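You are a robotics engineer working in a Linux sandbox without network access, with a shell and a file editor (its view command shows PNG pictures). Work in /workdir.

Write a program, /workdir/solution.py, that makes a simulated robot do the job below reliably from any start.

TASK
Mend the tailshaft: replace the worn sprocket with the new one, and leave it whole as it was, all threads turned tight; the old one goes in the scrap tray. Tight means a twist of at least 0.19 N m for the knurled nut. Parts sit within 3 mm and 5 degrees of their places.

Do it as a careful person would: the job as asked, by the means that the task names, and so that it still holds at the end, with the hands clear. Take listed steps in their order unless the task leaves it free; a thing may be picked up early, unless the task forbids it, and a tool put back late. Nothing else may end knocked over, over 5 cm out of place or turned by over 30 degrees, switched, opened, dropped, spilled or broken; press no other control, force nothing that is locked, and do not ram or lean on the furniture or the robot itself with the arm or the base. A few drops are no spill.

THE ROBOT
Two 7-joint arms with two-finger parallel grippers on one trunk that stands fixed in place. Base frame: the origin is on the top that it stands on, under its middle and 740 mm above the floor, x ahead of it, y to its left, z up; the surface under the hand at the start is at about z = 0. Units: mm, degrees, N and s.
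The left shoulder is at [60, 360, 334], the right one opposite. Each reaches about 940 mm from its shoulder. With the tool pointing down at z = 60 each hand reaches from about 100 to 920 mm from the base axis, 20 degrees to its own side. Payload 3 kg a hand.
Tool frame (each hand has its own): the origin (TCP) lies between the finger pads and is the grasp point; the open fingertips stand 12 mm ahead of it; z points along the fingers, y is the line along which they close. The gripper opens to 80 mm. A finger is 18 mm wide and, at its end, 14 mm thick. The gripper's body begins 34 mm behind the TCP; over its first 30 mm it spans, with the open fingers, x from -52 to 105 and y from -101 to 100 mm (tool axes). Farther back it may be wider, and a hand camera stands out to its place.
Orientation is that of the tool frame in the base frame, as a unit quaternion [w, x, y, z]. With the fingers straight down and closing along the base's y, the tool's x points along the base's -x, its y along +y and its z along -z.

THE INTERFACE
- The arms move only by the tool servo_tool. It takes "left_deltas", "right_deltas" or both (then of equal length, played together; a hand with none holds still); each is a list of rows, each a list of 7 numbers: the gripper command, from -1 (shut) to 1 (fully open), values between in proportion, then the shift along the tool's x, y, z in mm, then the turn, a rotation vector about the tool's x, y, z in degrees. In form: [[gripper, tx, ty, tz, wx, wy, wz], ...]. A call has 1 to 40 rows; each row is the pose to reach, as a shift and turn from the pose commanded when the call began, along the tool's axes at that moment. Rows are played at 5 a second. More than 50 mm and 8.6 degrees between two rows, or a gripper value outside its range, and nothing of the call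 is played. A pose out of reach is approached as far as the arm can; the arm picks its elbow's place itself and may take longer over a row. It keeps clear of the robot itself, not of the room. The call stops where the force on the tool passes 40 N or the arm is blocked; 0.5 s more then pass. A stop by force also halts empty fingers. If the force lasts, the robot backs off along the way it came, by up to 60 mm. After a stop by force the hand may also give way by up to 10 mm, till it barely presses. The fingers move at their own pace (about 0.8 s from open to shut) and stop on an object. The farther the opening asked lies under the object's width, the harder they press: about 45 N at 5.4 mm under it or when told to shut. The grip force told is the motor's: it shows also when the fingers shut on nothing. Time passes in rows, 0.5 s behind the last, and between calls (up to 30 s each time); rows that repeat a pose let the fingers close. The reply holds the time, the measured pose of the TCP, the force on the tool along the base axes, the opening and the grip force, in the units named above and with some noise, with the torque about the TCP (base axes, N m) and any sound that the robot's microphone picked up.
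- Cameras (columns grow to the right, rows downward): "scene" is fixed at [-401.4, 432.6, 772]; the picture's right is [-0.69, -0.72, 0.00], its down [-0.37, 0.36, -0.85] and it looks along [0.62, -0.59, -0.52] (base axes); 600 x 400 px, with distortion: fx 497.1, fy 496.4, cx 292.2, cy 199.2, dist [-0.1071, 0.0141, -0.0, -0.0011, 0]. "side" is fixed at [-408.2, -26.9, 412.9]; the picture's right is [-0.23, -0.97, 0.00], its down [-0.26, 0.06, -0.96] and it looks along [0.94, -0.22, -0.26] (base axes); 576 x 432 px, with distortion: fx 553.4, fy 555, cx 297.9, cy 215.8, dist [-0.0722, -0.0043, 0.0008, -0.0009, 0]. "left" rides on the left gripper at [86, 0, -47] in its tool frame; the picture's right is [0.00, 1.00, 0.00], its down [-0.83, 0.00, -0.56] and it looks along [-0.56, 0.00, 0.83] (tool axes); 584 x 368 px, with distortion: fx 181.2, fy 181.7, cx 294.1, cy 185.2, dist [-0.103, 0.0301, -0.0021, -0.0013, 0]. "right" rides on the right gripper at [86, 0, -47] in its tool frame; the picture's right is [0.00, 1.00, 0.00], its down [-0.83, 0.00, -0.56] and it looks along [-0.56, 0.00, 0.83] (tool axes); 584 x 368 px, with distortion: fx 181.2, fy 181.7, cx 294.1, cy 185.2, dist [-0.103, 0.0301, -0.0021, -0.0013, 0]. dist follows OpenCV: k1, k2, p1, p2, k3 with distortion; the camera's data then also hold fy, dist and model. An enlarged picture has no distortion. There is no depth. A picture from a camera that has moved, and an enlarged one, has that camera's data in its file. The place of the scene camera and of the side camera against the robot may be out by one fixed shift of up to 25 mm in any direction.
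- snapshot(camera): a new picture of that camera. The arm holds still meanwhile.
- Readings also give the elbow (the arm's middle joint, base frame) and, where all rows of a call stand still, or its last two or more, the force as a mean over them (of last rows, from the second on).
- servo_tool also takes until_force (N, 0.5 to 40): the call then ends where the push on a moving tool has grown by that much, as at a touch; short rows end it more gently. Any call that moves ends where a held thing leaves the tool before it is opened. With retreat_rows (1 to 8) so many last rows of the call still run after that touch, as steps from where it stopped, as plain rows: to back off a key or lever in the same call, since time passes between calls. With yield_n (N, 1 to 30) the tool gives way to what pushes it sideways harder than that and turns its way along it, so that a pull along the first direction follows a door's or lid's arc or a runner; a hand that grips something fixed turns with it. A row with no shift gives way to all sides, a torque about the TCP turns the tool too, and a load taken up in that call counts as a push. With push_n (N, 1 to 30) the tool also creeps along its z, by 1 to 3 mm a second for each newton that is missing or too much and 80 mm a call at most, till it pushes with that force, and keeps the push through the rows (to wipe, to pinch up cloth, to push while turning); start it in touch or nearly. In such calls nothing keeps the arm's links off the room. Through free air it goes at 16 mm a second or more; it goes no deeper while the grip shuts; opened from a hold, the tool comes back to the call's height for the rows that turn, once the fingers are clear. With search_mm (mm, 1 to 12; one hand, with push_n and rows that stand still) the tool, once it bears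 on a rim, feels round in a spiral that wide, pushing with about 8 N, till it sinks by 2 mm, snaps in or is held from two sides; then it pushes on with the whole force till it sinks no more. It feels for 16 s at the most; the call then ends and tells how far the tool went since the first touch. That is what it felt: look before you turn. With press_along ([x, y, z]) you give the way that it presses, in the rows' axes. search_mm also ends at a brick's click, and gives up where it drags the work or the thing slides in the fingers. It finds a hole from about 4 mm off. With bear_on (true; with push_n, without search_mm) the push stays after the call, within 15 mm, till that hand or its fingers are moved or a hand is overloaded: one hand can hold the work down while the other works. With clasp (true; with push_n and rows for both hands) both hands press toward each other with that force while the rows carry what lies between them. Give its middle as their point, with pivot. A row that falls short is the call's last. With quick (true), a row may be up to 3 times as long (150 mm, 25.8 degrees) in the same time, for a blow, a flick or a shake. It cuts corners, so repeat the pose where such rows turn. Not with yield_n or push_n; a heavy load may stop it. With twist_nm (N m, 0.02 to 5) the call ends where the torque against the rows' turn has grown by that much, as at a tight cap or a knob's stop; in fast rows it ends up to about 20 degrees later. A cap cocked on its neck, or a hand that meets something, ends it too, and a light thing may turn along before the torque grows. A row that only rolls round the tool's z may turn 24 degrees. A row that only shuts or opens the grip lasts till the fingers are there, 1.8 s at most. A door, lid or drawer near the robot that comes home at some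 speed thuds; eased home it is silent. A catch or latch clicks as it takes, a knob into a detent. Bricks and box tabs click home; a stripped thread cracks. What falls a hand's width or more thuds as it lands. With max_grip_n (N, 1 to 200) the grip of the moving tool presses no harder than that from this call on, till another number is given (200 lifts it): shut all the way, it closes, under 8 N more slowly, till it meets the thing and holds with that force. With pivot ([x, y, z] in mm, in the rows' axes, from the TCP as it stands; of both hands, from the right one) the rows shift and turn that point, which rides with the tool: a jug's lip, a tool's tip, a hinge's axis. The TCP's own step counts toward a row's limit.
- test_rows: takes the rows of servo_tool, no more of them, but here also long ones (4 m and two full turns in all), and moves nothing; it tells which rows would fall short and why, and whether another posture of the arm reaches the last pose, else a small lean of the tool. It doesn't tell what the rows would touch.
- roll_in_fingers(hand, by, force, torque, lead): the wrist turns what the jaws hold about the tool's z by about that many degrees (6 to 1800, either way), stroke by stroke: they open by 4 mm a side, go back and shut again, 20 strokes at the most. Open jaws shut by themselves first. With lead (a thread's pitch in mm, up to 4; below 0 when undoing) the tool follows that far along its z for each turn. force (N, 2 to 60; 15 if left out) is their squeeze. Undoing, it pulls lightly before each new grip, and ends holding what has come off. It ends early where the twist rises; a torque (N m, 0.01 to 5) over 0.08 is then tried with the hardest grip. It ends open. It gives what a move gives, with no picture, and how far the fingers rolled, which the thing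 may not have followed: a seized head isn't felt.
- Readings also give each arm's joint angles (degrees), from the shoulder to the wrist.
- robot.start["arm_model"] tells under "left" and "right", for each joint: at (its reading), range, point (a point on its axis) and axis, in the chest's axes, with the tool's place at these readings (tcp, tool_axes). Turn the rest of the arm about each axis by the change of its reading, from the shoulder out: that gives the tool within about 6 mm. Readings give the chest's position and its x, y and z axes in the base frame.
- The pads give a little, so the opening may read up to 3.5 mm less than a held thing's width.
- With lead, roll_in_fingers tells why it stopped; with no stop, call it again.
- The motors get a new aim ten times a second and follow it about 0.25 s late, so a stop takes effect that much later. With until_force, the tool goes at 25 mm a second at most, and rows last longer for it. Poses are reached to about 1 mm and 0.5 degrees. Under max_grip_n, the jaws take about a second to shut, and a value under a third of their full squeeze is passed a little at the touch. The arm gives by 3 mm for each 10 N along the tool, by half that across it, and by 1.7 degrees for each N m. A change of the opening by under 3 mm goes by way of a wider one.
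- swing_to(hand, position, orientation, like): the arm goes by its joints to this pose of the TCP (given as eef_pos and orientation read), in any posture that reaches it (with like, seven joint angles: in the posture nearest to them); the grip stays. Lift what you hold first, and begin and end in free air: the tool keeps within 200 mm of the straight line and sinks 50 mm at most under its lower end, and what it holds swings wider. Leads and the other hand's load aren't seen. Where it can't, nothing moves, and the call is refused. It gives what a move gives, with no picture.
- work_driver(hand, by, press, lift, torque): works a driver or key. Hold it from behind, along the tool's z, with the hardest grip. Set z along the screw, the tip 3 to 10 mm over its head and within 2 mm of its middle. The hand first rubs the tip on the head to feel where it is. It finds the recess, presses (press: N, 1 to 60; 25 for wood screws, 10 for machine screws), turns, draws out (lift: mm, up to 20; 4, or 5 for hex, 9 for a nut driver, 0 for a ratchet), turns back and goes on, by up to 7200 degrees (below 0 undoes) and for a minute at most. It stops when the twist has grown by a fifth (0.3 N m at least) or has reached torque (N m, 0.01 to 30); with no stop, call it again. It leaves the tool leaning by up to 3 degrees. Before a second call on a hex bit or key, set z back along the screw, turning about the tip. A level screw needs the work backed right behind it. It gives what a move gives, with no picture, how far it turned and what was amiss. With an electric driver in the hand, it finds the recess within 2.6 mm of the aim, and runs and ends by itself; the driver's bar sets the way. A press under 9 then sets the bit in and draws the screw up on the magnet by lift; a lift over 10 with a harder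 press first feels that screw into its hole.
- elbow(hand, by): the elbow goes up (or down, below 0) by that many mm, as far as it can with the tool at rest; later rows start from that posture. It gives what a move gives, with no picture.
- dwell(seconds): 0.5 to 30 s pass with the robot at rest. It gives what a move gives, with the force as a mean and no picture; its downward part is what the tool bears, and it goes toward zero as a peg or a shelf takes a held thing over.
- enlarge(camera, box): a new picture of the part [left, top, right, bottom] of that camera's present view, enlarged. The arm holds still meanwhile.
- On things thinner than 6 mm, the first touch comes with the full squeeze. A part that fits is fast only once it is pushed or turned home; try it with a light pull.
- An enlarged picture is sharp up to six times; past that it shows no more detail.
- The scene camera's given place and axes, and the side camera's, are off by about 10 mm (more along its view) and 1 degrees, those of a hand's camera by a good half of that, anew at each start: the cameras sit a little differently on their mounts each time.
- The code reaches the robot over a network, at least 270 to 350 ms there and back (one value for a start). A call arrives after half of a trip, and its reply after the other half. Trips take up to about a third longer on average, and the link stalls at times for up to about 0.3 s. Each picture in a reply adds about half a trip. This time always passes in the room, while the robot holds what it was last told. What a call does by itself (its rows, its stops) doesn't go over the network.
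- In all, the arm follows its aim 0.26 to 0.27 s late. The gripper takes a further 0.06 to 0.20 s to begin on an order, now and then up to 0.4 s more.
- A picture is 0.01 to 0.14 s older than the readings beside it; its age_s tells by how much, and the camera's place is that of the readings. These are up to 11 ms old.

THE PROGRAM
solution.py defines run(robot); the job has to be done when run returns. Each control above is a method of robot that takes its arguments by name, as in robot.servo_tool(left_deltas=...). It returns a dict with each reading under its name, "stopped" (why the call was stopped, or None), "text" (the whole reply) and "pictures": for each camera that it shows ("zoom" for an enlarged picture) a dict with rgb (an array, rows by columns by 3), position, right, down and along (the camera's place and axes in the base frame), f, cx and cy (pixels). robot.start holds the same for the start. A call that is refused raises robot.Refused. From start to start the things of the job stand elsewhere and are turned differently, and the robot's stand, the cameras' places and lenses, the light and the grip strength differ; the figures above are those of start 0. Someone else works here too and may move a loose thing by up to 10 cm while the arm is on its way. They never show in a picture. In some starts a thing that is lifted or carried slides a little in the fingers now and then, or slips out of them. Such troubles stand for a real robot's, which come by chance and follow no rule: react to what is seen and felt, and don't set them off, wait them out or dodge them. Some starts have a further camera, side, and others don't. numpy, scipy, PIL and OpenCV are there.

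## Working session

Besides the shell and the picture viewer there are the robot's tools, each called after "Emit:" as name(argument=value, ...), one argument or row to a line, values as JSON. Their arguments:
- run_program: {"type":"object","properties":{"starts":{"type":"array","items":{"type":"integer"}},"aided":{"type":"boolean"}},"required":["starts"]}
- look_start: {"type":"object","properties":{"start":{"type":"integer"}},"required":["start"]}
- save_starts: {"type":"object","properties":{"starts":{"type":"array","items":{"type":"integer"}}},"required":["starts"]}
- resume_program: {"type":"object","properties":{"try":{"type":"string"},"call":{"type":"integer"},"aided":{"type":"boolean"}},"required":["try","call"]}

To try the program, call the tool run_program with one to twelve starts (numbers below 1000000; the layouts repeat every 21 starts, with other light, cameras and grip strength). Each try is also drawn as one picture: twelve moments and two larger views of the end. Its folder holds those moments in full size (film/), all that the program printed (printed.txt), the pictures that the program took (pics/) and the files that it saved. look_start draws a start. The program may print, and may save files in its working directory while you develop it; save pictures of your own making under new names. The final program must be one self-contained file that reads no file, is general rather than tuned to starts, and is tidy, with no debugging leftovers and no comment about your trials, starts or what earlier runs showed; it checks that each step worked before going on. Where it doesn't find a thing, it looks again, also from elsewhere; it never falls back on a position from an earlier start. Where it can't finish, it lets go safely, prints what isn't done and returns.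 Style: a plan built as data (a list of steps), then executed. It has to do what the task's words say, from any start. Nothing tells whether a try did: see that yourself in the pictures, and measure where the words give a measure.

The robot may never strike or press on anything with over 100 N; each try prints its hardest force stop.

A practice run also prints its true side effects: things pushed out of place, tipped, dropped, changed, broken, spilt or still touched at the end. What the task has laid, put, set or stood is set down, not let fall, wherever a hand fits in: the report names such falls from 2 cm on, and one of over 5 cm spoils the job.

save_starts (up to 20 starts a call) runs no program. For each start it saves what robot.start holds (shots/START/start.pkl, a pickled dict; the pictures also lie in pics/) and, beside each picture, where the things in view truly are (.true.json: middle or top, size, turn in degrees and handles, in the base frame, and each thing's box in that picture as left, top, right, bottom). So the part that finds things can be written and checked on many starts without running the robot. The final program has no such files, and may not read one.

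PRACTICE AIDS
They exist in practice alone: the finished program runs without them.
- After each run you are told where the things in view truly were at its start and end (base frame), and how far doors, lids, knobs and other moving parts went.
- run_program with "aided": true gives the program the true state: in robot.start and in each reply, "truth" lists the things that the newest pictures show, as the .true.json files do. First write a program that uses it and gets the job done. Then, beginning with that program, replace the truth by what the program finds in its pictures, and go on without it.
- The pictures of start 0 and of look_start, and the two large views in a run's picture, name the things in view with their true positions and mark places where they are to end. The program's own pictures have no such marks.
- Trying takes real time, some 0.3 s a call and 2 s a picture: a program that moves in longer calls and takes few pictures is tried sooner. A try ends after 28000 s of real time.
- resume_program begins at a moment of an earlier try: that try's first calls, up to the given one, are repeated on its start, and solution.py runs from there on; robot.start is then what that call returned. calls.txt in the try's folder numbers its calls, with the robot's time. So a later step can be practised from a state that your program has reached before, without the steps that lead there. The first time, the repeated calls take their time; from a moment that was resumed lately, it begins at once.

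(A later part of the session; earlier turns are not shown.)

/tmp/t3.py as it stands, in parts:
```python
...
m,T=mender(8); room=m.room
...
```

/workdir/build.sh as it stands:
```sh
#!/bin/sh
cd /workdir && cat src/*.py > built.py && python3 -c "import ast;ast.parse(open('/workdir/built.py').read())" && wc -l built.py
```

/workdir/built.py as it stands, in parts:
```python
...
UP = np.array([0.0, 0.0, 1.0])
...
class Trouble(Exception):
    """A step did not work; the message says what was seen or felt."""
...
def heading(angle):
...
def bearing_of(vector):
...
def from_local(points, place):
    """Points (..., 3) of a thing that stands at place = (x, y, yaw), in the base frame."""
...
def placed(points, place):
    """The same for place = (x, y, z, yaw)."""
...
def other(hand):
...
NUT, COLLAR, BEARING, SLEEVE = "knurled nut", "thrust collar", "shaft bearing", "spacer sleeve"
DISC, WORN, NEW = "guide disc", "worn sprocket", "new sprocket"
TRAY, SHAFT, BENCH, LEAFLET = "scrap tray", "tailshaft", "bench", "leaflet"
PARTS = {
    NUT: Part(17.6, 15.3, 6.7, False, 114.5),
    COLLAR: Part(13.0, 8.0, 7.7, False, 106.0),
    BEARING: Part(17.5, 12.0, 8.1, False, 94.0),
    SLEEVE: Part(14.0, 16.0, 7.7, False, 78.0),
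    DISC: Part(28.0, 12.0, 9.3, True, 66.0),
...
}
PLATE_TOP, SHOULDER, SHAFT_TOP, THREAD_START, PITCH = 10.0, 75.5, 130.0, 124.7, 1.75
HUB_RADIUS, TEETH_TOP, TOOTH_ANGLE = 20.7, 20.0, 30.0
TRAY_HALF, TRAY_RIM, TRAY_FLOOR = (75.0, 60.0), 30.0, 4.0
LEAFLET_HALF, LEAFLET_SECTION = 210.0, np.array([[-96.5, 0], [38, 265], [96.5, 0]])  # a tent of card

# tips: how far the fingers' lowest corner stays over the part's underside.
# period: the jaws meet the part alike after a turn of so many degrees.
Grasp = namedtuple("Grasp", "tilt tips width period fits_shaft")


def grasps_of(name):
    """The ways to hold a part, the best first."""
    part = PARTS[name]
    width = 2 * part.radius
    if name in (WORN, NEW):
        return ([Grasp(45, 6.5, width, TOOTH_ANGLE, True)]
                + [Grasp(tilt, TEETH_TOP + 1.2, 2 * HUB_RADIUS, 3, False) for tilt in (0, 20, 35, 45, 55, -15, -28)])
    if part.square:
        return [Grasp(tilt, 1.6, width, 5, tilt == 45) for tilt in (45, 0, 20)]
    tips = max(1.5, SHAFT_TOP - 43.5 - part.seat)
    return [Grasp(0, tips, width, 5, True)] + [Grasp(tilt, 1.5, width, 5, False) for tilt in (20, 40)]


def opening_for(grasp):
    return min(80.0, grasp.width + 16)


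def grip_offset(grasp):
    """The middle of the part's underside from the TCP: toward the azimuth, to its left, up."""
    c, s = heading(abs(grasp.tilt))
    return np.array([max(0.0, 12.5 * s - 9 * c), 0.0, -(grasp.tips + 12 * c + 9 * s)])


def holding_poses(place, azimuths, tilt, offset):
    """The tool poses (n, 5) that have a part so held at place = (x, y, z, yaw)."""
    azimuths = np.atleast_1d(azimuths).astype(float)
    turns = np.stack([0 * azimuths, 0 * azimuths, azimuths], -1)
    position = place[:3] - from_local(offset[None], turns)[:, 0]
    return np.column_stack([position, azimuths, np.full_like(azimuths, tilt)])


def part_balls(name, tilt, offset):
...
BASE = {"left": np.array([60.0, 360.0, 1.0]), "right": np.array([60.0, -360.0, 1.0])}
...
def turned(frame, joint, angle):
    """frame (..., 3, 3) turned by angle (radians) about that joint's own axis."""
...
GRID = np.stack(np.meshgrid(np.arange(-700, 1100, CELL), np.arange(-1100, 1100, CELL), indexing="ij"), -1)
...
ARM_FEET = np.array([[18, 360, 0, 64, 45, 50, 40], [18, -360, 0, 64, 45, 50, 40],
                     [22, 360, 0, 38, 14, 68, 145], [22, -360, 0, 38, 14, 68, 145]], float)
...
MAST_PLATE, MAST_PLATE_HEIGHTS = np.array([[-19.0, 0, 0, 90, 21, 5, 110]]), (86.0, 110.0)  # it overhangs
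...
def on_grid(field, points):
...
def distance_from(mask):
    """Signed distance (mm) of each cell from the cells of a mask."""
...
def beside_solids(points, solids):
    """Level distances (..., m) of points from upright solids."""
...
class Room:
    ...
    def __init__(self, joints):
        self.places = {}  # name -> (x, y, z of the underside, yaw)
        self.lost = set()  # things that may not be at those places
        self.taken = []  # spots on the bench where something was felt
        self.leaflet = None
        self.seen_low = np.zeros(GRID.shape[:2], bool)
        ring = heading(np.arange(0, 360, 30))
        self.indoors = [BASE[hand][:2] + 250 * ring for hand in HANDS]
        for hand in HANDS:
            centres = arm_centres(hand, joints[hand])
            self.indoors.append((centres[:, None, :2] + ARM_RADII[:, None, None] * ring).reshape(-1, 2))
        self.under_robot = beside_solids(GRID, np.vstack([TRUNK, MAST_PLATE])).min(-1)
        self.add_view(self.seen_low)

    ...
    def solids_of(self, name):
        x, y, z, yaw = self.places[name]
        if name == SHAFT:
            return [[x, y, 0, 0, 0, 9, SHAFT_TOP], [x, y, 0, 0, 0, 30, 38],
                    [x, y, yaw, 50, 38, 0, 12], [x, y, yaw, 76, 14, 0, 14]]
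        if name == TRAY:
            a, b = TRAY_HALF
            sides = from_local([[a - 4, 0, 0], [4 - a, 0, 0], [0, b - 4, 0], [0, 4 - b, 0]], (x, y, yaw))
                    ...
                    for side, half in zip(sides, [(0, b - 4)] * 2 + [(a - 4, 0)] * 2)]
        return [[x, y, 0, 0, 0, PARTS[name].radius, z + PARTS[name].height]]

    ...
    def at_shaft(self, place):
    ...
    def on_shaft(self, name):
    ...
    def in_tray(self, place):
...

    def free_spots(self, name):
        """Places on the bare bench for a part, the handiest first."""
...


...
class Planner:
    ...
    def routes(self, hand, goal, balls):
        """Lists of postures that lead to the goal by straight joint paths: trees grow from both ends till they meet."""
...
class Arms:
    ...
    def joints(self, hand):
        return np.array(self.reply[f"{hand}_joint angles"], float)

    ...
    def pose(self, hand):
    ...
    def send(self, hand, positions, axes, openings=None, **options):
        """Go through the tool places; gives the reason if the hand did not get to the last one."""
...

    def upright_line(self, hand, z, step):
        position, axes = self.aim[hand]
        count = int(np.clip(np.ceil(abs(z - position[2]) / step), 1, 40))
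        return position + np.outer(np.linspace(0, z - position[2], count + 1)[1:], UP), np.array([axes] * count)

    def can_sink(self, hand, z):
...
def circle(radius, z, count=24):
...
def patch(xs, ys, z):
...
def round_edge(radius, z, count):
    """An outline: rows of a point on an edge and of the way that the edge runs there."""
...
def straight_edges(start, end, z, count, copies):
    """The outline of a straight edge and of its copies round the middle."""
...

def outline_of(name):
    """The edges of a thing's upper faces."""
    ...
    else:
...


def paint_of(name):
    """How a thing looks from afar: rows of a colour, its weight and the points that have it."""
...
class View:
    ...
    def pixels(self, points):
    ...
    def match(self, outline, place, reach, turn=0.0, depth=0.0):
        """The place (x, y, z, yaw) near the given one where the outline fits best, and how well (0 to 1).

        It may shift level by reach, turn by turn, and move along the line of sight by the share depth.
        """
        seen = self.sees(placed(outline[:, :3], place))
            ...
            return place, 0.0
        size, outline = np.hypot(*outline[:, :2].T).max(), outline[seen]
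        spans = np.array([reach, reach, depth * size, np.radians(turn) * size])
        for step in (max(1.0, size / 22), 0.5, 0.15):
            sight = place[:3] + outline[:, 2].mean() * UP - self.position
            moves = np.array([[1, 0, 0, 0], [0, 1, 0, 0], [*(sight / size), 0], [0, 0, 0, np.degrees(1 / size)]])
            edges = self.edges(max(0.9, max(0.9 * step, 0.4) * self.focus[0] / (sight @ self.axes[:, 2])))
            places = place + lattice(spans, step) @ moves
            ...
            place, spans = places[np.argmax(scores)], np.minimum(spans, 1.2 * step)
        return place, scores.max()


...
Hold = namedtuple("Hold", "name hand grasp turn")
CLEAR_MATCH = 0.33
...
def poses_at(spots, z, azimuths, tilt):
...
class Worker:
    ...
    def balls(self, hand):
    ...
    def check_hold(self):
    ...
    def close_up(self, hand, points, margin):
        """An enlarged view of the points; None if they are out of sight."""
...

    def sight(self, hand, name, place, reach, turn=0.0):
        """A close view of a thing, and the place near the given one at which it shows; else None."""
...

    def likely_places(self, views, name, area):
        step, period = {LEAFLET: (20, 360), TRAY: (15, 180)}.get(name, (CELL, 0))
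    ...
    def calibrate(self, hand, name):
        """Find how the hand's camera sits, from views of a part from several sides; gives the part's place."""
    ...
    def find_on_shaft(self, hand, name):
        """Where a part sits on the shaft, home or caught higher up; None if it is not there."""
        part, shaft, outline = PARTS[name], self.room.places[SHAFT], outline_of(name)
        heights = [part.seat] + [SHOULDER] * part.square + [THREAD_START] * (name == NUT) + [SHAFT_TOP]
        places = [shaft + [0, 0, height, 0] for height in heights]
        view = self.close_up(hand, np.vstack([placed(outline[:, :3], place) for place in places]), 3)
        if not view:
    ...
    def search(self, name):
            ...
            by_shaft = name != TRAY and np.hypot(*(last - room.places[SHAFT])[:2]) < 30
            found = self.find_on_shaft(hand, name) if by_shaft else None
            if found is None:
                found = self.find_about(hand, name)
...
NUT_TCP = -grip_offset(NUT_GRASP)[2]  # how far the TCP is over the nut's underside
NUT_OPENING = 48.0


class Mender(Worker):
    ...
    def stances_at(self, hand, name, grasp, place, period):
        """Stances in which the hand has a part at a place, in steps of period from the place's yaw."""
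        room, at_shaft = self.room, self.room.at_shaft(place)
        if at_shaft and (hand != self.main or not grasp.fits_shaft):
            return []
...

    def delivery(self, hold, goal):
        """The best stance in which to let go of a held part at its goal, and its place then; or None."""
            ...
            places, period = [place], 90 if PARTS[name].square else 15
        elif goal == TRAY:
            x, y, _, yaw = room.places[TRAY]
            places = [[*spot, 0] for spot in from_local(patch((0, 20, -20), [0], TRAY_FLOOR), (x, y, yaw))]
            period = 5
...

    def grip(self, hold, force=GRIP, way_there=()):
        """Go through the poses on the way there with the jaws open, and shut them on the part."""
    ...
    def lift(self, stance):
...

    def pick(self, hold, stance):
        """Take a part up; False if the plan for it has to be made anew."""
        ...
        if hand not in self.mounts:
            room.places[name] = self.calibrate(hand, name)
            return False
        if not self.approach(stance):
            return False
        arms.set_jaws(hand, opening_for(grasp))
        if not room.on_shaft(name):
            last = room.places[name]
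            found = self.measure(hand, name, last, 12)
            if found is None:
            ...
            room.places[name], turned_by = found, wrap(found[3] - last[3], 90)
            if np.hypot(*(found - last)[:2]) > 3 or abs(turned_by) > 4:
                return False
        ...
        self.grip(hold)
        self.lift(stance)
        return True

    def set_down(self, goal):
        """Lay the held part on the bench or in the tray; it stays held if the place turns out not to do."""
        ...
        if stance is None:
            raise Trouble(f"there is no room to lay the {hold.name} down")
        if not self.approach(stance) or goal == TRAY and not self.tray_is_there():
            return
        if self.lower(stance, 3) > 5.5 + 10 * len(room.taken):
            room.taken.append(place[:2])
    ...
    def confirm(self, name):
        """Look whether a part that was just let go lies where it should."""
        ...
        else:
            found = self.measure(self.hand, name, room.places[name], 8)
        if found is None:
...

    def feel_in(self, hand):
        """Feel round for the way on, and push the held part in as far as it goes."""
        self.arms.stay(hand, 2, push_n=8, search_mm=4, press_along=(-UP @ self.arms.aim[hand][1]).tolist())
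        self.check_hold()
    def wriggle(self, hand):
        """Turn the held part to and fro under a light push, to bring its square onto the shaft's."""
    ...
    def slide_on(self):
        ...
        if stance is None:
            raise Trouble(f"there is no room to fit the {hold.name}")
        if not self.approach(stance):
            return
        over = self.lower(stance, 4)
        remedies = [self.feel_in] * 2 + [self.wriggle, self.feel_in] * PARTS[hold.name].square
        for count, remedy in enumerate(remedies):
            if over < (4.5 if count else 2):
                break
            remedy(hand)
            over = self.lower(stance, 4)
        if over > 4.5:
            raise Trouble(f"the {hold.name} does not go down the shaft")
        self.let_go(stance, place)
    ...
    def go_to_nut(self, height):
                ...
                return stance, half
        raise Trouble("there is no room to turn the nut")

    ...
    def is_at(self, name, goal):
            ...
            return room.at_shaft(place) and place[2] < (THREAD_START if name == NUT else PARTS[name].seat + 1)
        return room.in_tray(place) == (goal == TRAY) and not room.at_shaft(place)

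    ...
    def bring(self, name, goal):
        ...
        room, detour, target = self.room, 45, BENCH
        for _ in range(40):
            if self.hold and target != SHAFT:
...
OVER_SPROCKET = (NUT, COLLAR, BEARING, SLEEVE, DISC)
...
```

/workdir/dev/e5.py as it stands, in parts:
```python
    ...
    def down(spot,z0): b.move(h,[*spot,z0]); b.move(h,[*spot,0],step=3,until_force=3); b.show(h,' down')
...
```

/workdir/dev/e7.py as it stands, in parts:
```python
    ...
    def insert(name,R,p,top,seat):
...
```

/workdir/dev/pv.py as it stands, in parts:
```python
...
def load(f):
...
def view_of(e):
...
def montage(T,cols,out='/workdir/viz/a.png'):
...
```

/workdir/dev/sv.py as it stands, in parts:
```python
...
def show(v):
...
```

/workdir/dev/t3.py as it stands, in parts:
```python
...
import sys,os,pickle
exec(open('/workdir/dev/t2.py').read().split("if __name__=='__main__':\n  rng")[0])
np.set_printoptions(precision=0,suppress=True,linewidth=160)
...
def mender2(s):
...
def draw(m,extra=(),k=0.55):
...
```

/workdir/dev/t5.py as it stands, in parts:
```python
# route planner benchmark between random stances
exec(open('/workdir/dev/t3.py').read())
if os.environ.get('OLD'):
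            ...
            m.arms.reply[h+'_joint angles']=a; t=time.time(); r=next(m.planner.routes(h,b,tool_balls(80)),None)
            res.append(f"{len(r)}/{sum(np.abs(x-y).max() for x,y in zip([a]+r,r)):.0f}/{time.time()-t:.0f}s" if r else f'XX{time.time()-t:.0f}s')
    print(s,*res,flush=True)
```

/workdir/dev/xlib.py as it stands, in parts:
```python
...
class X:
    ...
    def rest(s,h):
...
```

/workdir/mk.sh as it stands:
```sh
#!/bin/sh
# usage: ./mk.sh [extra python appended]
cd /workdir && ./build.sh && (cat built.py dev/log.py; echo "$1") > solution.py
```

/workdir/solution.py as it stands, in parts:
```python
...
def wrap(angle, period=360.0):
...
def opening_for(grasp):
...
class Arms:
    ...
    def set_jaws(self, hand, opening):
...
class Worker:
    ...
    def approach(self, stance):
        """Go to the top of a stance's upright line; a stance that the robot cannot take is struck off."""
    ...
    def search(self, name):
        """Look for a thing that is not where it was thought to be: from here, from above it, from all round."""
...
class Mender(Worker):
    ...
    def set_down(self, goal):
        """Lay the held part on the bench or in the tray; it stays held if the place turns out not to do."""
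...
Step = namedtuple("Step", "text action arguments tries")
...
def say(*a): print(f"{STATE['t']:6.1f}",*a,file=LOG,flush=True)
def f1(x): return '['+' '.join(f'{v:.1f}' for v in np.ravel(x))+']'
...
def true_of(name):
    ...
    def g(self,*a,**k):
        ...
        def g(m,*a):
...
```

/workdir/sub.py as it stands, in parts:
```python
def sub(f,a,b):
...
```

```bash
cd /workdir; python3 - <<'EOF'
exec(open('/workdir/dev/pv.py').read())
L=load('data/r20_11.pkl'); T=[]
for i in (12,31):
    e=L['pics'][i]; v=view_of(e); p=np.array([192,396,0,0.]); best=[]
    for zr in np.arange(9,11.6,.5):
      for zb in (14,15.3,16):
        for rb in (10.5,11,11.5,12):
          for bore in (6.2,6.7):
            o=np.vstack([round_edge(bore,zb,32),round_edge(rb,zb,32),round_edge(17.2,zr,48)]); f,q=v.match(o,p,2.5,0,0.0); best.append((round(float(q),2),float(zr),zb,rb,bore,f[:3].round(1).tolist()))
    best=sorted(best)[::-1]; print(best[:4]); _,zr,zb,rb,bore,f=best[0]
    o=np.vstack([round_edge(bore,zb,32),round_edge(rb,zb,32),round_edge(17.2,zr,48)]); im=e['pic']['rgb'][...,::-1].copy(); u=v.pixels(o[:,:3]+f); c=u.mean(0).astype(int)
    im=cv2.resize(im[c[1]-90:c[1]+90,c[0]-110:c[0]+110],None,fx=3,fy=3,interpolation=cv2.INTER_CUBIC)
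    for x in (u-(c-[110,90])+.5)*3: cv2.circle(im,tuple(x.round().astype(int).tolist()),1,(0,255,0),-1)
    T.append(im)
montage(T,2)
EOF
```

```text
[(0.53, 10.5, 16, 11, 6.7, [192.2, 393.8, 0.0]), (0.53, 10.0, 15.3, 11.5, 6.7, [191.8, 394.5, 0.0]), (0.53, 10.0, 15.3, 11, 6.7, [191.6, 394.5, 0.0]), (0.53, 9.0, 14, 11.5, 6.7, [191.2, 395.8, 0.0])]
[(0.56, 11.0, 16, 11, 6.2, [192.5, 394.4, 0.0]), (0.55, 11.5, 16, 11, 6.2, [192.5, 394.3, 0.0]), (0.54, 10.5, 15.3, 11, 6.2, [192.6, 395.0, 0.0]), (0.53, 11.0, 15.3, 11, 6.2, [192.6, 395.0, 0.0])]
```

View /workdir/viz/a.png

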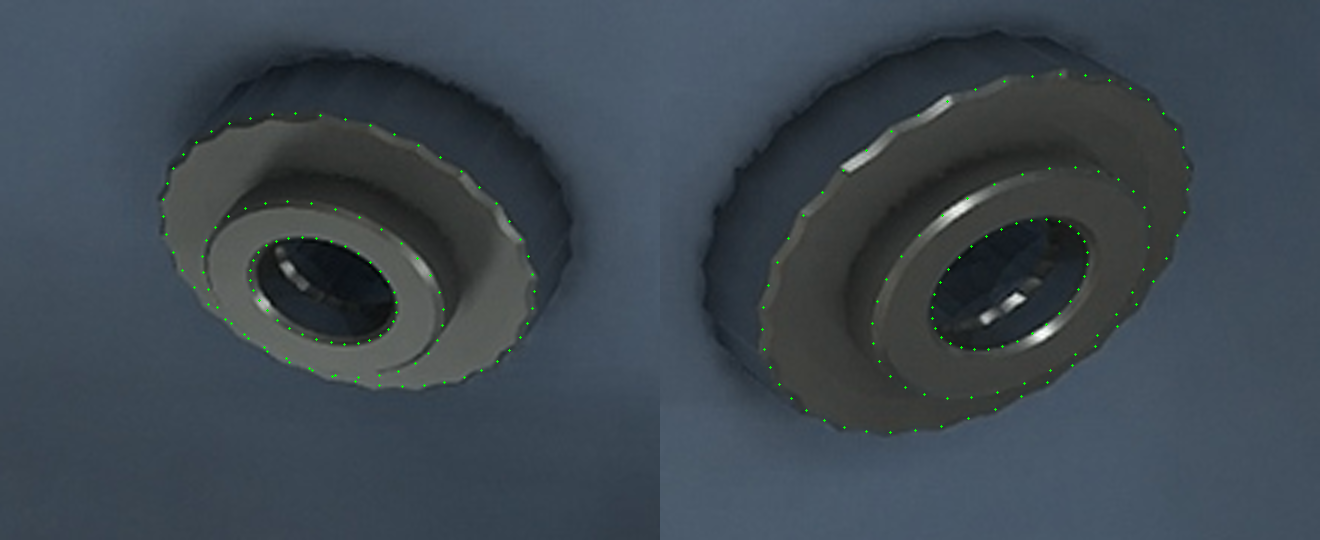

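```bash
cd /workdir; cat > /tmp/e1.py <<'EOF'
import sys; sys.path.insert(0,'/workdir')
from sub import sub
# ---- parts
sub('15_parts.py','''PLATE_TOP, SHOULDER, SHAFT_TOP, THREAD_START, PITCH = 10.0, 75.5, 130.0, 124.7, 1.75
HUB_RADIUS, TEETH_TOP, TOOTH_ANGLE = 20.7, 20.0, 30.0
''','''UPRIGHT, UPSIDE_DOWN, ON_EDGE = "upright", "upside down", "on edge"  # only the nut's two faces differ
# The shaft is square up to its shoulder, round up to its step, and threaded above that.
PLATE_TOP, SHOULDER, STEP, SHAFT_TOP, THREAD_START, PITCH = 10.0, 75.5, 112.0, 130.0, 124.7, 1.75
HUB_RADIUS, TEETH_TOP, TOOTH_ANGLE = 20.7, 20.0, 30.0
BOSS_RADIUS, BOSS_HEIGHT = 11.0, 5.0  # under the nut
''')
s=open('/workdir/src/15_parts.py').read()
a=s.index('# tips: how far'); b=s.index('def opening_for')
s=s[:a]+'''# tips: how far the fingers' lowest corner stays over the part's underside.
# period: the jaws meet the part alike after a turn of so many degrees.
# landing: the same hold with the hand leaning the other way, to tip the part over as it is set down.
Grasp = namedtuple("Grasp", "tilt tips width period fits_shaft landing", defaults=[None])
LOWEST_TIPS = 1.6


def finger_drop(tilt):
    """How far the fingers' lowest corner is under the TCP."""
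    return heading(abs(tilt)) @ [12, 9]


def tipping_grasp(half_length, half_height, width, period, tilt, landing_tilt):
    grasp = Grasp(tilt, max(LOWEST_TIPS, half_height - finger_drop(tilt)), width, period, False)
    (ahead, _, up), (c, s) = grip_offset(grasp), heading(tilt - landing_tilt)
    tips = (ahead + half_length) * s - up * c - finger_drop(landing_tilt)
    return grasp._replace(landing=grasp._replace(tilt=landing_tilt, tips=max(LOWEST_TIPS, tips)))


def grasps_of(name, lie=UPRIGHT):
    """The ways to hold a part, the best first."""
    part = PARTS[name]
    width = 2 * part.radius
    if lie == UPSIDE_DOWN:
        return [tipping_grasp(part.radius, part.height / 2, width, 5, 47, -30)]
    if lie == ON_EDGE:
        return [tipping_grasp(part.height / 2, part.radius, width, 180, tilt, -22) for tilt in (45, 30)]
    if name in (WORN, NEW):
        return ([Grasp(45, 6.5, width, TOOTH_ANGLE, True)]
                + [Grasp(tilt, TEETH_TOP + 1.2, 2 * HUB_RADIUS, 3, False) for tilt in (0, 20, 35, 45, 55, -15, -28)])
    fitting = {NUT: [0], SLEEVE: [45], DISC: [45]}.get(name, [0, 45])
    tilts = fitting + [tilt for tilt in (0, 45, 25, -22) if tilt not in fitting]
    return [Grasp(tilt, LOWEST_TIPS, width, 5, tilt in fitting) for tilt in tilts]


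'''+s[b:]
open('/workdir/src/15_parts.py','w').write(s)
sub('15_parts.py','-(grasp.tips + 12 * c + 9 * s)])','-grasp.tips - finger_drop(grasp.tilt)])')
# ---- room
sub('30_room.py','''        self.lost = set()''','''        self.lies = dict.fromkeys(PARTS, UPRIGHT)
        self.lost = set()''')
sub('30_room.py','''        return [[x, y, 0, 0, 0, PARTS[name].radius, z + PARTS[name].height]]''','''        part = PARTS[name]
        return [[x, y, 0, 0, 0, part.radius, z + (2 * part.radius if self.lies[name] == ON_EDGE else part.height)]]''')
s=open('/workdir/src/30_room.py').read()
a=s.index('    def free_spots(')
s=s[:a]+'''    def free_spots(self, name, hand):
        """Places on the bare bench and in a hand's reach for a part, the handiest first."""
        radius, spots = PARTS[name].radius, GRID[::4, ::4].reshape(-1, 2)
        spots = spots[np.abs(np.hypot(*(spots - BASE[hand][:2]).T) - 480) < 290]
        solids = np.vstack([self.solids([name]), MAST_PLATE, [*self.places[TRAY][[0, 1, 3]], *TRAY_HALF, 0, TRAY_RIM]]
                           + [[*spot, 0, 0, 0, 50, TRAY_RIM] for spot in self.taken])
        beside = beside_solids(spots, solids) - radius
        high = np.minimum(beside[:, solids[:, 6] > 45].min(1), on_grid(self.from_tall, spots) - radius)
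        bare = np.minimum(beside.min(1), on_grid(distance_from(~self.seen_low), spots) - radius + 15)
        cost = (np.hypot(*(spots - self.places[SHAFT][:2]).T) + 2 * np.maximum(0, 130 - high)
                + 3 * np.maximum(0, 50 - bare) + 4 * np.maximum(0, 160 - beside_solids(spots, ARM_FEET).min(1))
                + 3 * np.maximum(0, on_grid(self.off_bench, spots) + 150))
        if name != NEW and NEW in self.places and not self.on_shaft(NEW):
            cost += np.maximum(0, 150 - np.hypot(*(spots - self.places[NEW][:2]).T))
        chosen = []
        for spot in spots[np.argsort(cost)][(bare > 25)[np.argsort(cost)]]:
            if all(np.hypot(*(spot - earlier)) > 55 for earlier in chosen):
                chosen.append(spot)
                yield np.array([*spot, 0.0, 0.0])
'''
open('/workdir/src/30_room.py','w').write(s)
# ---- motion
sub('50_motion.py','''    def upright_line(self, hand, z, step):
        position, axes = self.aim[hand]
        count = int(np.clip(np.ceil(abs(z - position[2]) / step), 1, 40))
        return position + np.outer(np.linspace(0, z - position[2], count + 1)[1:], UP), np.array([axes] * count)
''','''    def upright_line(self, hand, z, step, gentle=0.0):
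        """Tool places straight up or down to a height, in short steps over the last gentle mm."""
        position, axes = self.aim[hand]
        way = z - position[2]
        left = np.concatenate([np.arange(abs(way) - step, gentle, -step), np.arange(min(gentle, abs(way)), 0, -2), [0]])
        return position + np.outer(way - np.sign(way) * left, UP), np.array([axes] * len(left))
''')
# ---- vision
s=open('/workdir/src/60_vision.py').read()
a=s.index('def outline_of('); b=s.index('def paint_of(')
s=s[:a]+'''def rings_of(name):
    """The round edges of a part's upper faces."""
    part = PARTS[name]
    if name in (WORN, NEW):
        return round_edge(HUB_RADIUS, part.height, 24)
    inner = [(part.bore, 32)] * (not part.square) + [(10.1, 24), (14.7, 24)] * (name == BEARING)
    return np.vstack([round_edge(radius, part.height, count) for radius, count in inner + [(part.radius - 0.4, 48)]])


def outline_of(name):
    """The edges of a thing's upper faces."""
    if name == SHAFT:
        return np.vstack([straight_edges((-48, 35), (48, 35), PLATE_TOP, 20, 2),
                          straight_edges((50, -33), (50, 33), PLATE_TOP, 12, 2),
                          straight_edges((53, 12), (73, 12), 5, 4, 2), straight_edges((53, -12), (73, -12), 5, 4, 2)])
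    part, edges = PARTS[name], [rings_of(name)]
    if part.square:
        edges += [straight_edges((part.bore, -8), (part.bore, 8), part.height, 8, 4)]
    if name in (WORN, NEW):
        edges += [straight_edges((30.5, 4.9 * side), (34.5, 2.4 * side), TEETH_TOP, 2, 12) for side in (1, -1)]
    return np.vstack(edges)


def lies_of(name):
    """How a loose part may lie: each way with its outline, and a weight for how well that fits.

    On edge, the outline is that of the face toward x. The nut's boss is a faint edge, and so counts for more.
    """
    part, lies, faces = PARTS[name], [(UPRIGHT, outline_of(name), 1.0)], [rings_of(name)]
    if name == NUT:
        faces.append(np.vstack([round_edge(part.bore, part.height, 32), round_edge(BOSS_RADIUS, part.height, 32),
                                round_edge(part.radius - 0.4, part.height - BOSS_HEIGHT, 48)]))
        lies.append((UPSIDE_DOWN, faces[1], 1.18))
    for face in faces:
        stood_up = face[:, [2, 1, 0, 5, 4, 3]] + [-part.height / 2, 0, part.radius, 0, 0, 0]
        lies.append((ON_EDGE, stood_up, 0.8))
    return lies


'''+s[b:]
open('/workdir/src/60_vision.py','w').write(s)
sub('60_vision.py','''        It may shift level by reach, turn by turn, and move along the line of sight by the share depth.
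''','''        It may shift level by reach, turn by turn, and seem nearer or farther by the share depth.
''')
sub('60_vision.py','''        size, outline = np.hypot(*outline[:, :2].T).max(), outline[seen]
''','''        size, outline, level = np.hypot(*outline[:, :2].T).max(), outline[seen], place[2]
''')
sub('60_vision.py','''        return place, scores.max()
''','''        sight = place[:3] + outline[:, 2].mean() * UP - self.position
        return place + np.append(sight, 0) * (level - place[2]) / sight[2], scores.max()
''')
# ---- worker
s=open('/workdir/src/70_worker.py').read()
a=s.index('    def sight('); b=s.index('    def likely_places(')
s=s[:a]+'''    def depth_doubt(self, hand):
        return 0.03 if hand in self.mounts else 0.07

    def sight(self, hand, name, place, reach, turn=0.0):
        """A close view of an upright thing, and the place near the given one at which it shows; else None."""
        outline = outline_of(name)
        view = self.close_up(hand, placed(outline[:, :3], place), reach)
        found, quality = view.match(outline, place, reach, turn, self.depth_doubt(hand)) if view else (None, 0)
        return (view, found) if quality > CLEAR_MATCH else None

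    def measure(self, hand, name, place, reach):
        """Where near a place a loose part is, with a note of how it lies; None if it does not show."""
        points = np.vstack([outline_of(name)[:, :3], 2 * PARTS[name].radius * UP])
        view, best, found = self.close_up(hand, placed(points, place), reach), CLEAR_MATCH, None
        for lie, outline, weight in lies_of(name) if view else []:
            guess, turn = place, 45.0 * PARTS[name].square
            if lie == ON_EDGE and best > 0.5:
                break
            if lie == ON_EDGE:
                guess, turn = np.append(place[:3], bearing_of(view.position - place[:3])), 70.0
            fit, quality = view.match(outline, guess, reach, turn, self.depth_doubt(hand))
            if weight * quality > best:
                best, found, self.room.lies[name] = weight * quality, fit, lie
        return found

'''+s[b:]
open('/workdir/src/70_worker.py','w').write(s)
sub('70_worker.py','''        heights = [part.seat] + [SHOULDER] * part.square + [THREAD_START] * (name == NUT) + [SHAFT_TOP]
        places = [shaft + [0, 0, height, 0] for height in heights]
''','''        places = [shaft + [0, 0, height, 0] for height in (part.seat, snag_of(name), SHAFT_TOP)]
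''')
sub('15_parts.py','''def finger_drop(''','''def snag_of(name):
    """The height of a part's underside where it may catch on its way down the shaft."""
    return THREAD_START if name == NUT else SHOULDER if PARTS[name].square else STEP


def finger_drop(''')
sub('70_worker.py','''            found = self.find_on_shaft(hand, name) if by_shaft else None
            if found is None:''','''            found, room.lies[name] = self.find_on_shaft(hand, name) if by_shaft else None, UPRIGHT
            if found is None:''')
# ---- job
s=open('/workdir/src/80_job.py').read()
s=s.replace("if at_shaft and (hand != self.main or not grasp.fits_shaft):","if at_shaft and (not grasp.fits_shaft or name == NUT and hand != self.main):")
a=s.index('    def delivery('); b=s.index('    def grip(')
s=s[:a]+'''    def no_room(self, purpose):
        self.planner.refused.clear()
        return Trouble(f"there is no room to {purpose}")

    def hand_cost(self, hand):
        return 0 if hand == self.main else 20

    def next_holds(self, name):
        """A few holds by which a part could go on from the bench to where it belongs."""
        holds = (Hold(name, hand, grasp, 0.0) for hand in (self.main, other(self.main)) for grasp in grasps_of(name))
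        return list(islice((hold for hold in holds if self.delivery(hold, TRAY if name == WORN else SHAFT)), 3))

    def onward_cost(self, holds, place):
        """How hard it would be to take a part from a place by one of these holds, however it is turned."""
        cost = 150
        for name, hand, grasp, _ in holds:
            stances = self.stances_at(hand, name, grasp, place, 15) if cost > 25 else []
            if len(stances) > 2:
                cost = min(cost, 0.7 * stances[2].cost + self.hand_cost(hand))
        return cost

    def delivery(self, hold, goal):
        """The best stance in which to let go of a held part at its goal, and its place then; or None."""
        room, (name, hand, grasp, turn), period = self.room, hold, 15
        if goal == SHAFT:
            places = [room.places[SHAFT] + [0, 0, THREAD_START if name == NUT else PARTS[name].seat, -turn]]
            period = 90 if PARTS[name].square else period
        elif goal == TRAY:
            spots = from_local(patch((0, 20, -20), [0], TRAY_FLOOR), room.places[TRAY][[0, 1, 3]])
            places, period = [np.append(spot, 0) for spot in spots], 5
        else:
            places = islice(room.free_spots(name, hand), 60)
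        best, next_holds = None, self.next_holds(name) if goal == BENCH else None
        for rank, place in enumerate(places):
            if best and best[0].cost < 14 + 1.5 * rank:
                break
            stances = self.stances_at(hand, name, grasp, place, period)
            if stances:
                cost = stances[0].cost + 1.5 * rank + (self.onward_cost(next_holds, place) if next_holds else 0)
                if best is None or cost < best[0].cost:
                    best = stances[0]._replace(cost=cost), np.append(place[:3], stances[0].pose[3] + turn)
        return best

    def best_grasp(self, name, goal, detour):
        """How to take a part: the hold, the stance, and whether that hold gets it to its goal."""
        place, ways = self.room.places[name], []
        for hand in (self.main, other(self.main)):
            for rank, grasp in enumerate(grasps_of(name, self.room.lies[name])):
                handicap = self.hand_cost(hand) + 2 * rank
                if ways and min(way[0] for way in ways) < 25 + handicap:
                    break
                keyed = goal == SHAFT and grasp.fits_shaft and PARTS[name].square
                for stance in self.stances_at(hand, name, grasp, place, grasp.period)[:4 if keyed else 1]:
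                    hold = Hold(name, hand, grasp, place[3] - stance.pose[3])
                    onward = None if grasp.landing else self.delivery(hold, goal)
                    cost = handicap + stance.cost + (onward[0].cost if onward else detour)
                    ways.append((cost, hold, stance, bool(onward)))
        if not ways:
            self.room.lost.add(name)
            raise self.no_room(f"take the {name}")
        return min(ways, key=lambda way: way[0])[1:]

    def slide(self, hand, z, force, gentle=0.0):
        """Go straight up or down to a height, stopping at a touch; gives how far short the hand ended."""
        self.arms.send(hand, *self.arms.upright_line(hand, z, 10, gentle), until_force=force)
        self.check_hold()
        return abs(self.arms.pose(hand)[2] - z)

    def lower(self, stance, force):
        """Lower the held part till it touches; gives how far over the stance's height that was."""
        self.slide(stance.hand, stance.pose[2] - 3, force, gentle=10)
        return self.arms.pose(stance.hand)[2] - stance.pose[2]

'''+s[b:]
open('/workdir/src/80_job.py','w').write(s)
sub('80_job.py','''    def pick(self, hold, stance):''','''    def calibrate_on_a_part(self, hand):
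        """Calibrate a hand's camera on the loose part that it can best get round."""
        room = self.room

        def views_of(name):
            poses = poses_at([room.places[name][:2]], 75, range(0, 360, 20), 0)
            return len(self.planner.stances(hand, poses, 0, self.balls(hand))) - 20 * (name in room.lost)

        loose = [name for name in PARTS if not room.on_shaft(name) and room.lies[name] == UPRIGHT]
        name = max(loose or [NUT], key=views_of)
        room.lost.add(name)
        room.places[name] = self.calibrate(hand, name)
        room.lost.discard(name)

    def pick(self, hold, stance):''')
sub('80_job.py','''            room.places[name] = self.calibrate(hand, name)
            return False
''','''            self.calibrate_on_a_part(hand)
            return False
''')
sub('80_job.py','''        if not room.on_shaft(name):
            last = room.places[name]
''','''        if not room.on_shaft(name) and room.lies[name] != ON_EDGE:
            last, lie = room.places[name], room.lies[name]
''')
sub('80_job.py','> 3 or abs(turned_by) > 4:','> 3 or abs(turned_by) > 4 or room.lies[name] != lie:')
sub('80_job.py','''        self.lift(stance)
        return True
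''','''        self.lift(stance)
        self.hold = hold._replace(grasp=grasp.landing or grasp)
        return True
''')
sub('80_job.py','raise Trouble(f"there is no room to lay the {hold.name} down")','raise self.no_room(f"lay the {hold.name} down")')
sub('80_job.py','raise Trouble(f"there is no room to fit the {hold.name}")','raise self.no_room(f"fit the {hold.name}")')
sub('80_job.py','raise Trouble("there is no room to turn the nut")','raise self.no_room("turn the nut")')
sub('80_job.py','> 5.5 + 10 * len','> 7 + 10 * len')
sub('80_job.py','''        if goal == TRAY:
            self.confirm(hold.name)
''','''        if goal == TRAY or room.lies[hold.name] != UPRIGHT:
            self.confirm(hold.name)
''')
sub('80_job.py','found = self.measure(self.hand, name, room.places[name], 8)','found = self.measure(self.hand, name, room.places[name], 14)')
sub('80_job.py','''    def feel_in(self, hand):''','''    def feel_in(self, hand, reach=4):''')
sub('80_job.py','search_mm=4,','search_mm=reach,')
sub('80_job.py','''        over = self.lower(stance, 4)
        remedies = [self.feel_in] * 2 + [self.wriggle, self.feel_in] * PARTS[hold.name].square
        for count, remedy in enumerate(remedies):
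            if over < (4.5 if count else 2):
                break
            remedy(hand)
            over = self.lower(stance, 4)
        if over > 4.5:
''','''        over, caught = self.lower(stance, 4), np.clip(snag_of(hold.name) - place[2] - 2, 4.5, MOST_SLIDE)
        for count, reach in enumerate((4, 7, 4)):
            if over < (caught if count else 2):
                break
            if count == 2 and PARTS[hold.name].square:
                self.wriggle(hand)
            self.feel_in(hand, reach)
            over = self.lower(stance, 4)
        if over > MOST_SLIDE:
''')
sub('80_job.py','''NUT_OPENING = 48.0
''','''NUT_OPENING = 48.0
MOST_SLIDE = 11.0  # how far a part may have sunk in the fingers and still be held
''')
sub('80_job.py','''        return room.in_tray(place) == (goal == TRAY) and not room.at_shaft(place)''','''        if goal == TRAY:
            return room.in_tray(place)
        return room.lies[name] == UPRIGHT and not room.in_tray(place) and not room.at_shaft(place)''')
sub('80_job.py','for _ in range(40):','for _ in range(24):')
EOF
python3 /tmp/e1.py && ./build.sh; awk 'length>120' built.py
cat > dev/t4.py <<'EOF'
# offline: the planning of the whole job, routes included
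exec(open('/workdir/dev/t3.py').read())
def goto(m,st):
    h=st.hand; n=0
    for hh,q in ((other(h),m.planner.rest[other(h)]),(h,st.joints)):
        if np.abs(m.arms.joints(hh)-q).max()>1:
            r=next(m.planner.routes(hh,q,m.balls(hh)),None); n=max(n,len(r)) if r else 99
            m.arms.reply[hh+'_joint angles']=q
    return n
def bring(m,name,goal):
    out=''; detour=45
    for k in range(5):
        hold,st,direct=m.best_grasp(name,goal,detour); n=goto(m,st); del m.room.places[name]; m.hold=hold=hold._replace(grasp=hold.grasp.landing or hold.grasp)
        st2,place=m.delivery(hold,goal if direct else BENCH); n2=goto(m,st2); m.room.places[name]=place; m.hold=None; m.room.lies[name]=UPRIGHT
        out+=f"{hold.hand[0]}{'T' if hold.grasp.width>60 else hold.grasp.tilt}:{st.cost:.0f}/{st2.cost:.0f}"+(f'({n},{n2})' if max(n,n2)>2 else '')+('' if direct else '>')
        if direct: return out
        detour*=2
    return out+'FAIL'
if __name__=='__main__':
  ims=[]
  for s in map(int,sys.argv[1:]):
    t=time.time(); m,T,L=mender2(s); out=[]
    try:
        for n in OVER_SPROCKET: out.append(bring(m,n,BENCH))
        out.append('| '+bring(m,WORN,TRAY)); ims.append(draw(m,k=.38))
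        for n in (NEW,*reversed(OVER_SPROCKET)): out.append(bring(m,n,SHAFT))
    except Exception as e: out.append(repr(e))
    print(s,m.main[0],*out,f'{time.time()-t:.0f}s',flush=True)
  if os.environ.get('DRAW'): ims+=[0*ims[0]]*(-len(ims)%4); cv2.imwrite('viz/a.png',np.vstack([np.hstack(ims[i:i+4]) for i in range(0,len(ims),4)]))
EOF
(python3 dev/t4.py 1 3 4 5 7 11 12 16 17 19 20 > /tmp/a.txt 2>&1 &) ; DRAW=1 python3 dev/t4.py 0 2 6 8 9 10 13 14 15 18 > /tmp/b.txt 2>&1; sleep 5; cat /tmp/a.txt /tmp/b.txt
```

```text
1739 built.py
1 l l0:9/4 l0:11/6 l0:7/8 l45:3/36 l45:3/27 | lT:3/18>l0:4/4 lT:8/3 l45:13/4 l45:16/3 l0:3/9 l0:2/12(1,3) l0:6/8 9s
3 l l0:2/11 l0:1/20 l0:3/25 l45:4/51 l45:5/49(2,3) | lT:6/34>l20:19/9 lT:18/4 l45:24/7 l45:14/5 l0:11/2 l0:8/3 l0:3/1 15s
4 l l0:2/17 l0:2/24 l0:2/25 l45:4/50 l45:4/44(2,3) | lT:5/41>l20:3/10 lT:37/7 l45:14/5(3,3) l45:19/4 l0:11/2 l0:18/2 l0:8/2 21s
5 l l0:3/3 l0:1/9 l0:2/5 l45:4/21 l45:2/30 | lT:4/21>l0:5/14 lT:11/4 l45:13/4 l45:8/2 l0:4/1 l0:2/2 l0:1/2 10s
7 r r0:3/4 r0:2/3 r0:1/5 r45:5/20 r45:2/26 | rT:2/13>r0:3/25 lT:45/5(4,3) r45:10/2 r45:10/2 r0:4/3 r0:2/1 r0:2/2 12s
11 r r0:5/4 r0:2/14 r0:1/6 r45:4/35 r45:6/33 | rT:5/18>r35:1/23 rT:9/3 r45:15/5 r45:14/6 r0:6/1 r0:1/1 r0:2/2 11s
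12 l l0:8/10 l0:9/14 l0:9/14 l45:11/25 l45:1/29 | lT:4/19>l0:11/3 lT:7/3 l45:17/6 l45:14/4 l0:5/9 l0:9/9 l0:6/10 11s
16 l l0:2/5 l0:2/3 l0:1/6 l45:4/49 l45:4/56 | lT:4/23>l0:3/4 l20:20/20>lT:14/2 l45:14/5 l45:15/4 l0:5/1 l0:1/1 l0:2/2 16s
17 r r0:5/4 r0:2/13 r0:1/5 r45:7/43 r45:4/48(2,3) | rT:6/32(3,2)>r35:2/32(1,3) rT:14/7 r45:23/6(2,3) r45:13/4 r0:3/2 r0:9/1 r0:2/2 17s
19 l l0:3/3 l0:2/7 l0:1/15 l45:4/27 l45:3/21 | lT:3/10>l0:4/3 lT:18/7(3,2) l45:9/3 l45:13/2 l0:8/4 l0:3/1 l0:2/1 10s
20 l l0:2/14 l0:3/11 l0:1/5 l45:4/50 l45:4/55 | lT:2/34>l0:8/6 lT:9/4 l45:16/2 l45:10/4 l0:4/1 l0:7/1 l0:6/3 15s
0 l l0:2/10 l0:1/5 l0:2/14 l45:5/34 l45:4/42 | lT:5/28>l0:7/3 lT:9/4 l45:15/7 l45:10/4 l0:8/2 l0:3/2 l0:3/1 11s
2 l l0:7/12 l0:7/22 l0:7/16 l45:3/59 l45:5/43(1,5) | lT:5/44(4,4)>l0:8/7(1,4) l-15:33/52(2,6)>lT:21/10(2,5) l45:14/4(4,5) l45:22/5 l0:3/7 l0:9/7 l0:6/7 33s
6 l l0:2/22 l0:1/22 l0:2/21 r45:9/45 r45:7/44 | lT:5/49>l20:9/7 l0:6/77(2,3)>rT:24/11 r45:12/8 l45:13/4 l0:9/2 l0:10/2 l0:11/1 21s
8 l l0:9/4 l0:11/12 l0:8/6 l45:4/17 l45:2/18 | lT:2/16>l0:11/3 l55:34/20>lT:5/3 l45:9/2 l45:10/3 l0:4/8 l0:6/11 l0:3/8 11s
9 l l0:18/11(2,3) l0:17/16(3,2) l45:4/23 l45:3/22 l45:3/22 | lT:4/18>l0:4/11 l20:38/27>lT:13/6 l45:10/6 l45:10/5 l0:5/17(2,3) l0:10/17(3,3) l0:6/18(3,3) 17s
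10 l l0:2/14 l0:1/13 l0:3/10 r45:9/41 r45:7/44 | lT:5/37>l0:10/12 rT:24/7 r45:11/8 l45:21/4 l0:6/2 l0:7/3 l0:7/1 17s
13 l l0:17/13(3,2) l0:16/21 l45:4/25 l45:3/20 l45:3/20 | lT:4/20>l20:21/3 rT:17/6(3,5) l45:10/4(3,2) l45:9/3 l0:7/17(1,3) l0:10/18(2,3) l0:7/16 15s
14 r r0:5/5 r0:2/4 r0:3/6 r45:5/43 r45:5/27 | rT:3/23>r20:3/27(1,3) lT:32/9 r45:15/5 r45:14/5 r0:4/3 r0:2/3 r0:1/2 12s
15 l l0:3/16 l0:1/17 l0:2/19 l45:5/52 r45:9/45 | lT:5/42>l0:13/5 l0:4/76(1,3)>rT:17/10(4,3) r45:10/8 l45:17/5 l0:10/2 l0:5/2 l0:1/1 24s
18 r r0:3/2 r0:1/4 r0:2/5 r45:3/20 r45:2/27 | rT:2/12>r0:4/21 r45:35/16(3,2)>rT:5/5 r45:13/2 r45:9/2 r0:4/3 r0:2/2 r0:2/1 11s
```

```bash
cd /workdir; cat > dev/tip.py <<'EOF'

def capsize(m,name,wrong=False):
    room=m.room; p=PARTS[name]; place=room.places[name]
    if wrong: g=grasps_of(name,ON_EDGE)[0]; sts=m.stances_at(m.main,name,g,place,180); sts.sort(key=lambda s:-abs(wrap(s.pose[3]-STATE['az'])))
    else: g=tipping_grasp(p.radius,p.height/2,2*p.radius,5,47,-30); sts=m.stances_at(m.main,name,g,place,5)
    st=sts[0]; hold=Hold(name,m.main,g,0.0); say('capsize',name,f1(st.pose))
    assert m.approach(st); m.arms.set_jaws(m.main,opening_for(g)); m.slide(m.main,st.pose[2],5); m.grip(hold); m.lift(st); m.hold=hold._replace(grasp=g.landing)
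    room.lies[name]=ON_EDGE
    while m.hold: m.set_down(BENCH)
    STATE['az']=m.arms.pose(m.main)[3]+180
    if name in room.lost: m.search(name)
    say('capsized',name,room.lies[name],f1(room.places[name]),true_of(name))
def report(m,name): m.search(name); say('RIGHTED',name,m.room.lies[name],f1(m.room.places[name]),true_of(name))
def flip(m):
    capsize(m,NUT)
    if m.room.lies[NUT]==ON_EDGE: STATE['az']+=0; capsize(m,NUT,True)
def CUT(p):
    out=p[:3]+[Step('flip',flip,(),1),p[2],Step('r',report,(NUT,),1),Step('c',capsize,(NUT,),1),p[2],Step('r',report,(NUT,),1)]
    for s in p[3:6]: out+=[s,Step('c',capsize,s.arguments[:1],1),s,Step('r',report,s.arguments[:1],1)]
    return out
EOF
./mk.sh "JPG=1"; cat dev/tip.py >> solution.py
```

```text
1739 built.py
```

Emit:
run_program(
  starts=[1,5,12],
  aided=true,
)

```text
start 1: the program ran to its end; ended at 623 s after 304 calls; force stops 0; side effects: none; picture: runs/021_start1/film.png
truly, at the start (base frame, mm): guide disc middle [215.0, 0.0, 32.0], turned -90.0 degrees; new sprocket middle [327.0, 212.0, 14.0], turned -127.0 degrees; guide disc middle [215.0, 0.0, 72.0], turned -90.0 degrees; spacer sleeve middle [215.0, 0.0, 86.0], turned -90.0 degrees; shaft bearing middle [215.0, 0.0, 100.0], turned -90.0 degrees; thrust collar middle [215.0, 0.0, 110.0], turned -90.0 degrees; knurled nut middle [215.0, 0.0, 122.0], turned -90.0 degrees; worn sprocket middle [215.0, 0.0, 52.0], turned -90.0 degrees; scrap tray top [220.0, -212.0, 4.0], turned -101.0 degrees; leaflet middle [555.0, 98.0, 133.0], turned -73.0 degrees; scrap tray middle [220.0, -212.0, 15.0], turned -101.0 degrees
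truly, at the end (base frame, mm): guide disc middle [215.0, 0.0, 32.0], turned -90.0 degrees; new sprocket middle [327.0, 212.0, 14.0], turned -127.0 degrees; guide disc middle [215.0, 0.0, 72.0], turned -90.0 degrees; spacer sleeve middle [421.0, -138.0, 8.0], turned -173.0 degrees; shaft bearing middle [338.0, 17.0, 6.0], turned 104.0 degrees; thrust collar middle [341.0, -122.0, 4.0], turned -144.0 degrees; knurled nut middle [393.0, -59.0, 8.0], turned -29.0 degrees; worn sprocket middle [215.0, 0.0, 52.0], turned -90.0 degrees; scrap tray top [220.0, -212.0, 4.0], turned -101.0 degrees
The tailshaft is mended.

start 5: the program ran to its end; ended at 517 s after 240 calls; force stops 0; side effects: none; picture: runs/021_start5/film.png
truly, at the start (base frame, mm): guide disc middle [215.0, -100.0, 32.0], turned -90.0 degrees; new sprocket middle [200.0, 51.0, 14.0], turned -117.0 degrees; guide disc middle [215.0, -100.0, 72.0], turned -90.0 degrees; spacer sleeve middle [215.0, -100.0, 86.0], turned -90.0 degrees; shaft bearing middle [215.0, -100.0, 100.0], turned -90.0 degrees; thrust collar middle [215.0, -100.0, 110.0], turned -90.0 degrees; knurled nut middle [215.0, -100.0, 122.0], turned -90.0 degrees; worn sprocket middle [215.0, -100.0, 52.0], turned -90.0 degrees; scrap tray top [276.0, -343.0, 4.0], turned -110.0 degrees; leaflet middle [548.0, -15.0, 133.0], turned -92.0 degrees; scrap tray middle [276.0, -343.0, 15.0], turned -110.0 degrees
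truly, at the end (base frame, mm): guide disc middle [215.0, -100.0, 32.0], turned -90.0 degrees; new sprocket middle [200.0, 51.0, 14.0], turned -117.0 degrees; guide disc middle [215.0, -100.0, 72.0], turned -90.0 degrees; spacer sleeve middle [320.0, 121.0, 8.0], turned -143.0 degrees; shaft bearing middle [376.0, -20.0, 6.0], turned -145.0 degrees; thrust collar middle [262.0, 101.0, 4.0], turned -163.0 degrees; knurled nut middle [405.0, -201.0, 8.0], turned 26.0 degrees; worn sprocket middle [215.0, -100.0, 52.0], turned -90.0 degrees; scrap tray top [276.0, -343.0, 4.0], turned -110.0 degrees
The tailshaft is mended.

start 12: the program ran to its end; ended at 640 s after 298 calls; force stops 1, the hardest at 40 N; side effects: none; picture: runs/021_start12/film.png
truly, at the start (base frame, mm): guide disc middle [165.0, -50.0, 32.0], turned -90.0 degrees; new sprocket middle [194.0, 171.0, 14.0], turned -16.0 degrees; guide disc middle [165.0, -50.0, 72.0], turned -90.0 degrees; spacer sleeve middle [165.0, -50.0, 86.0], turned -90.0 degrees; shaft bearing middle [165.0, -50.0, 100.0], turned -90.0 degrees; thrust collar middle [165.0, -50.0, 110.0], turned -90.0 degrees; knurled nut middle [165.0, -50.0, 122.0], turned -90.0 degrees; worn sprocket middle [165.0, -50.0, 52.0], turned -90.0 degrees; scrap tray top [272.0, -204.0, 4.0], turned -101.0 degrees; leaflet middle [549.0, -33.0, 133.0], turned -96.0 degrees; scrap tray middle [272.0, -204.0, 15.0], turned -101.0 degrees
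truly, at the end (base frame, mm): guide disc middle [165.0, -50.0, 32.0], turned -90.0 degrees; new sprocket middle [194.0, 171.0, 14.0], turned -16.0 degrees; guide disc middle [165.0, -50.0, 72.0], turned -90.0 degrees; spacer sleeve middle [280.0, 60.0, 8.0], turned -37.0 degrees; shaft bearing middle [359.0, 80.0, 11.0], turned 180.0 degrees; thrust collar middle [325.0, -96.0, 4.0], turned 22.0 degrees; knurled nut middle [342.0, 51.0, 8.0], turned -153.0 degrees; worn sprocket middle [165.0, -50.0, 52.0], turned -90.0 degrees; scrap tray top [272.0, -204.0, 4.0], turned -101.0 degrees
The tailshaft is mended.
```

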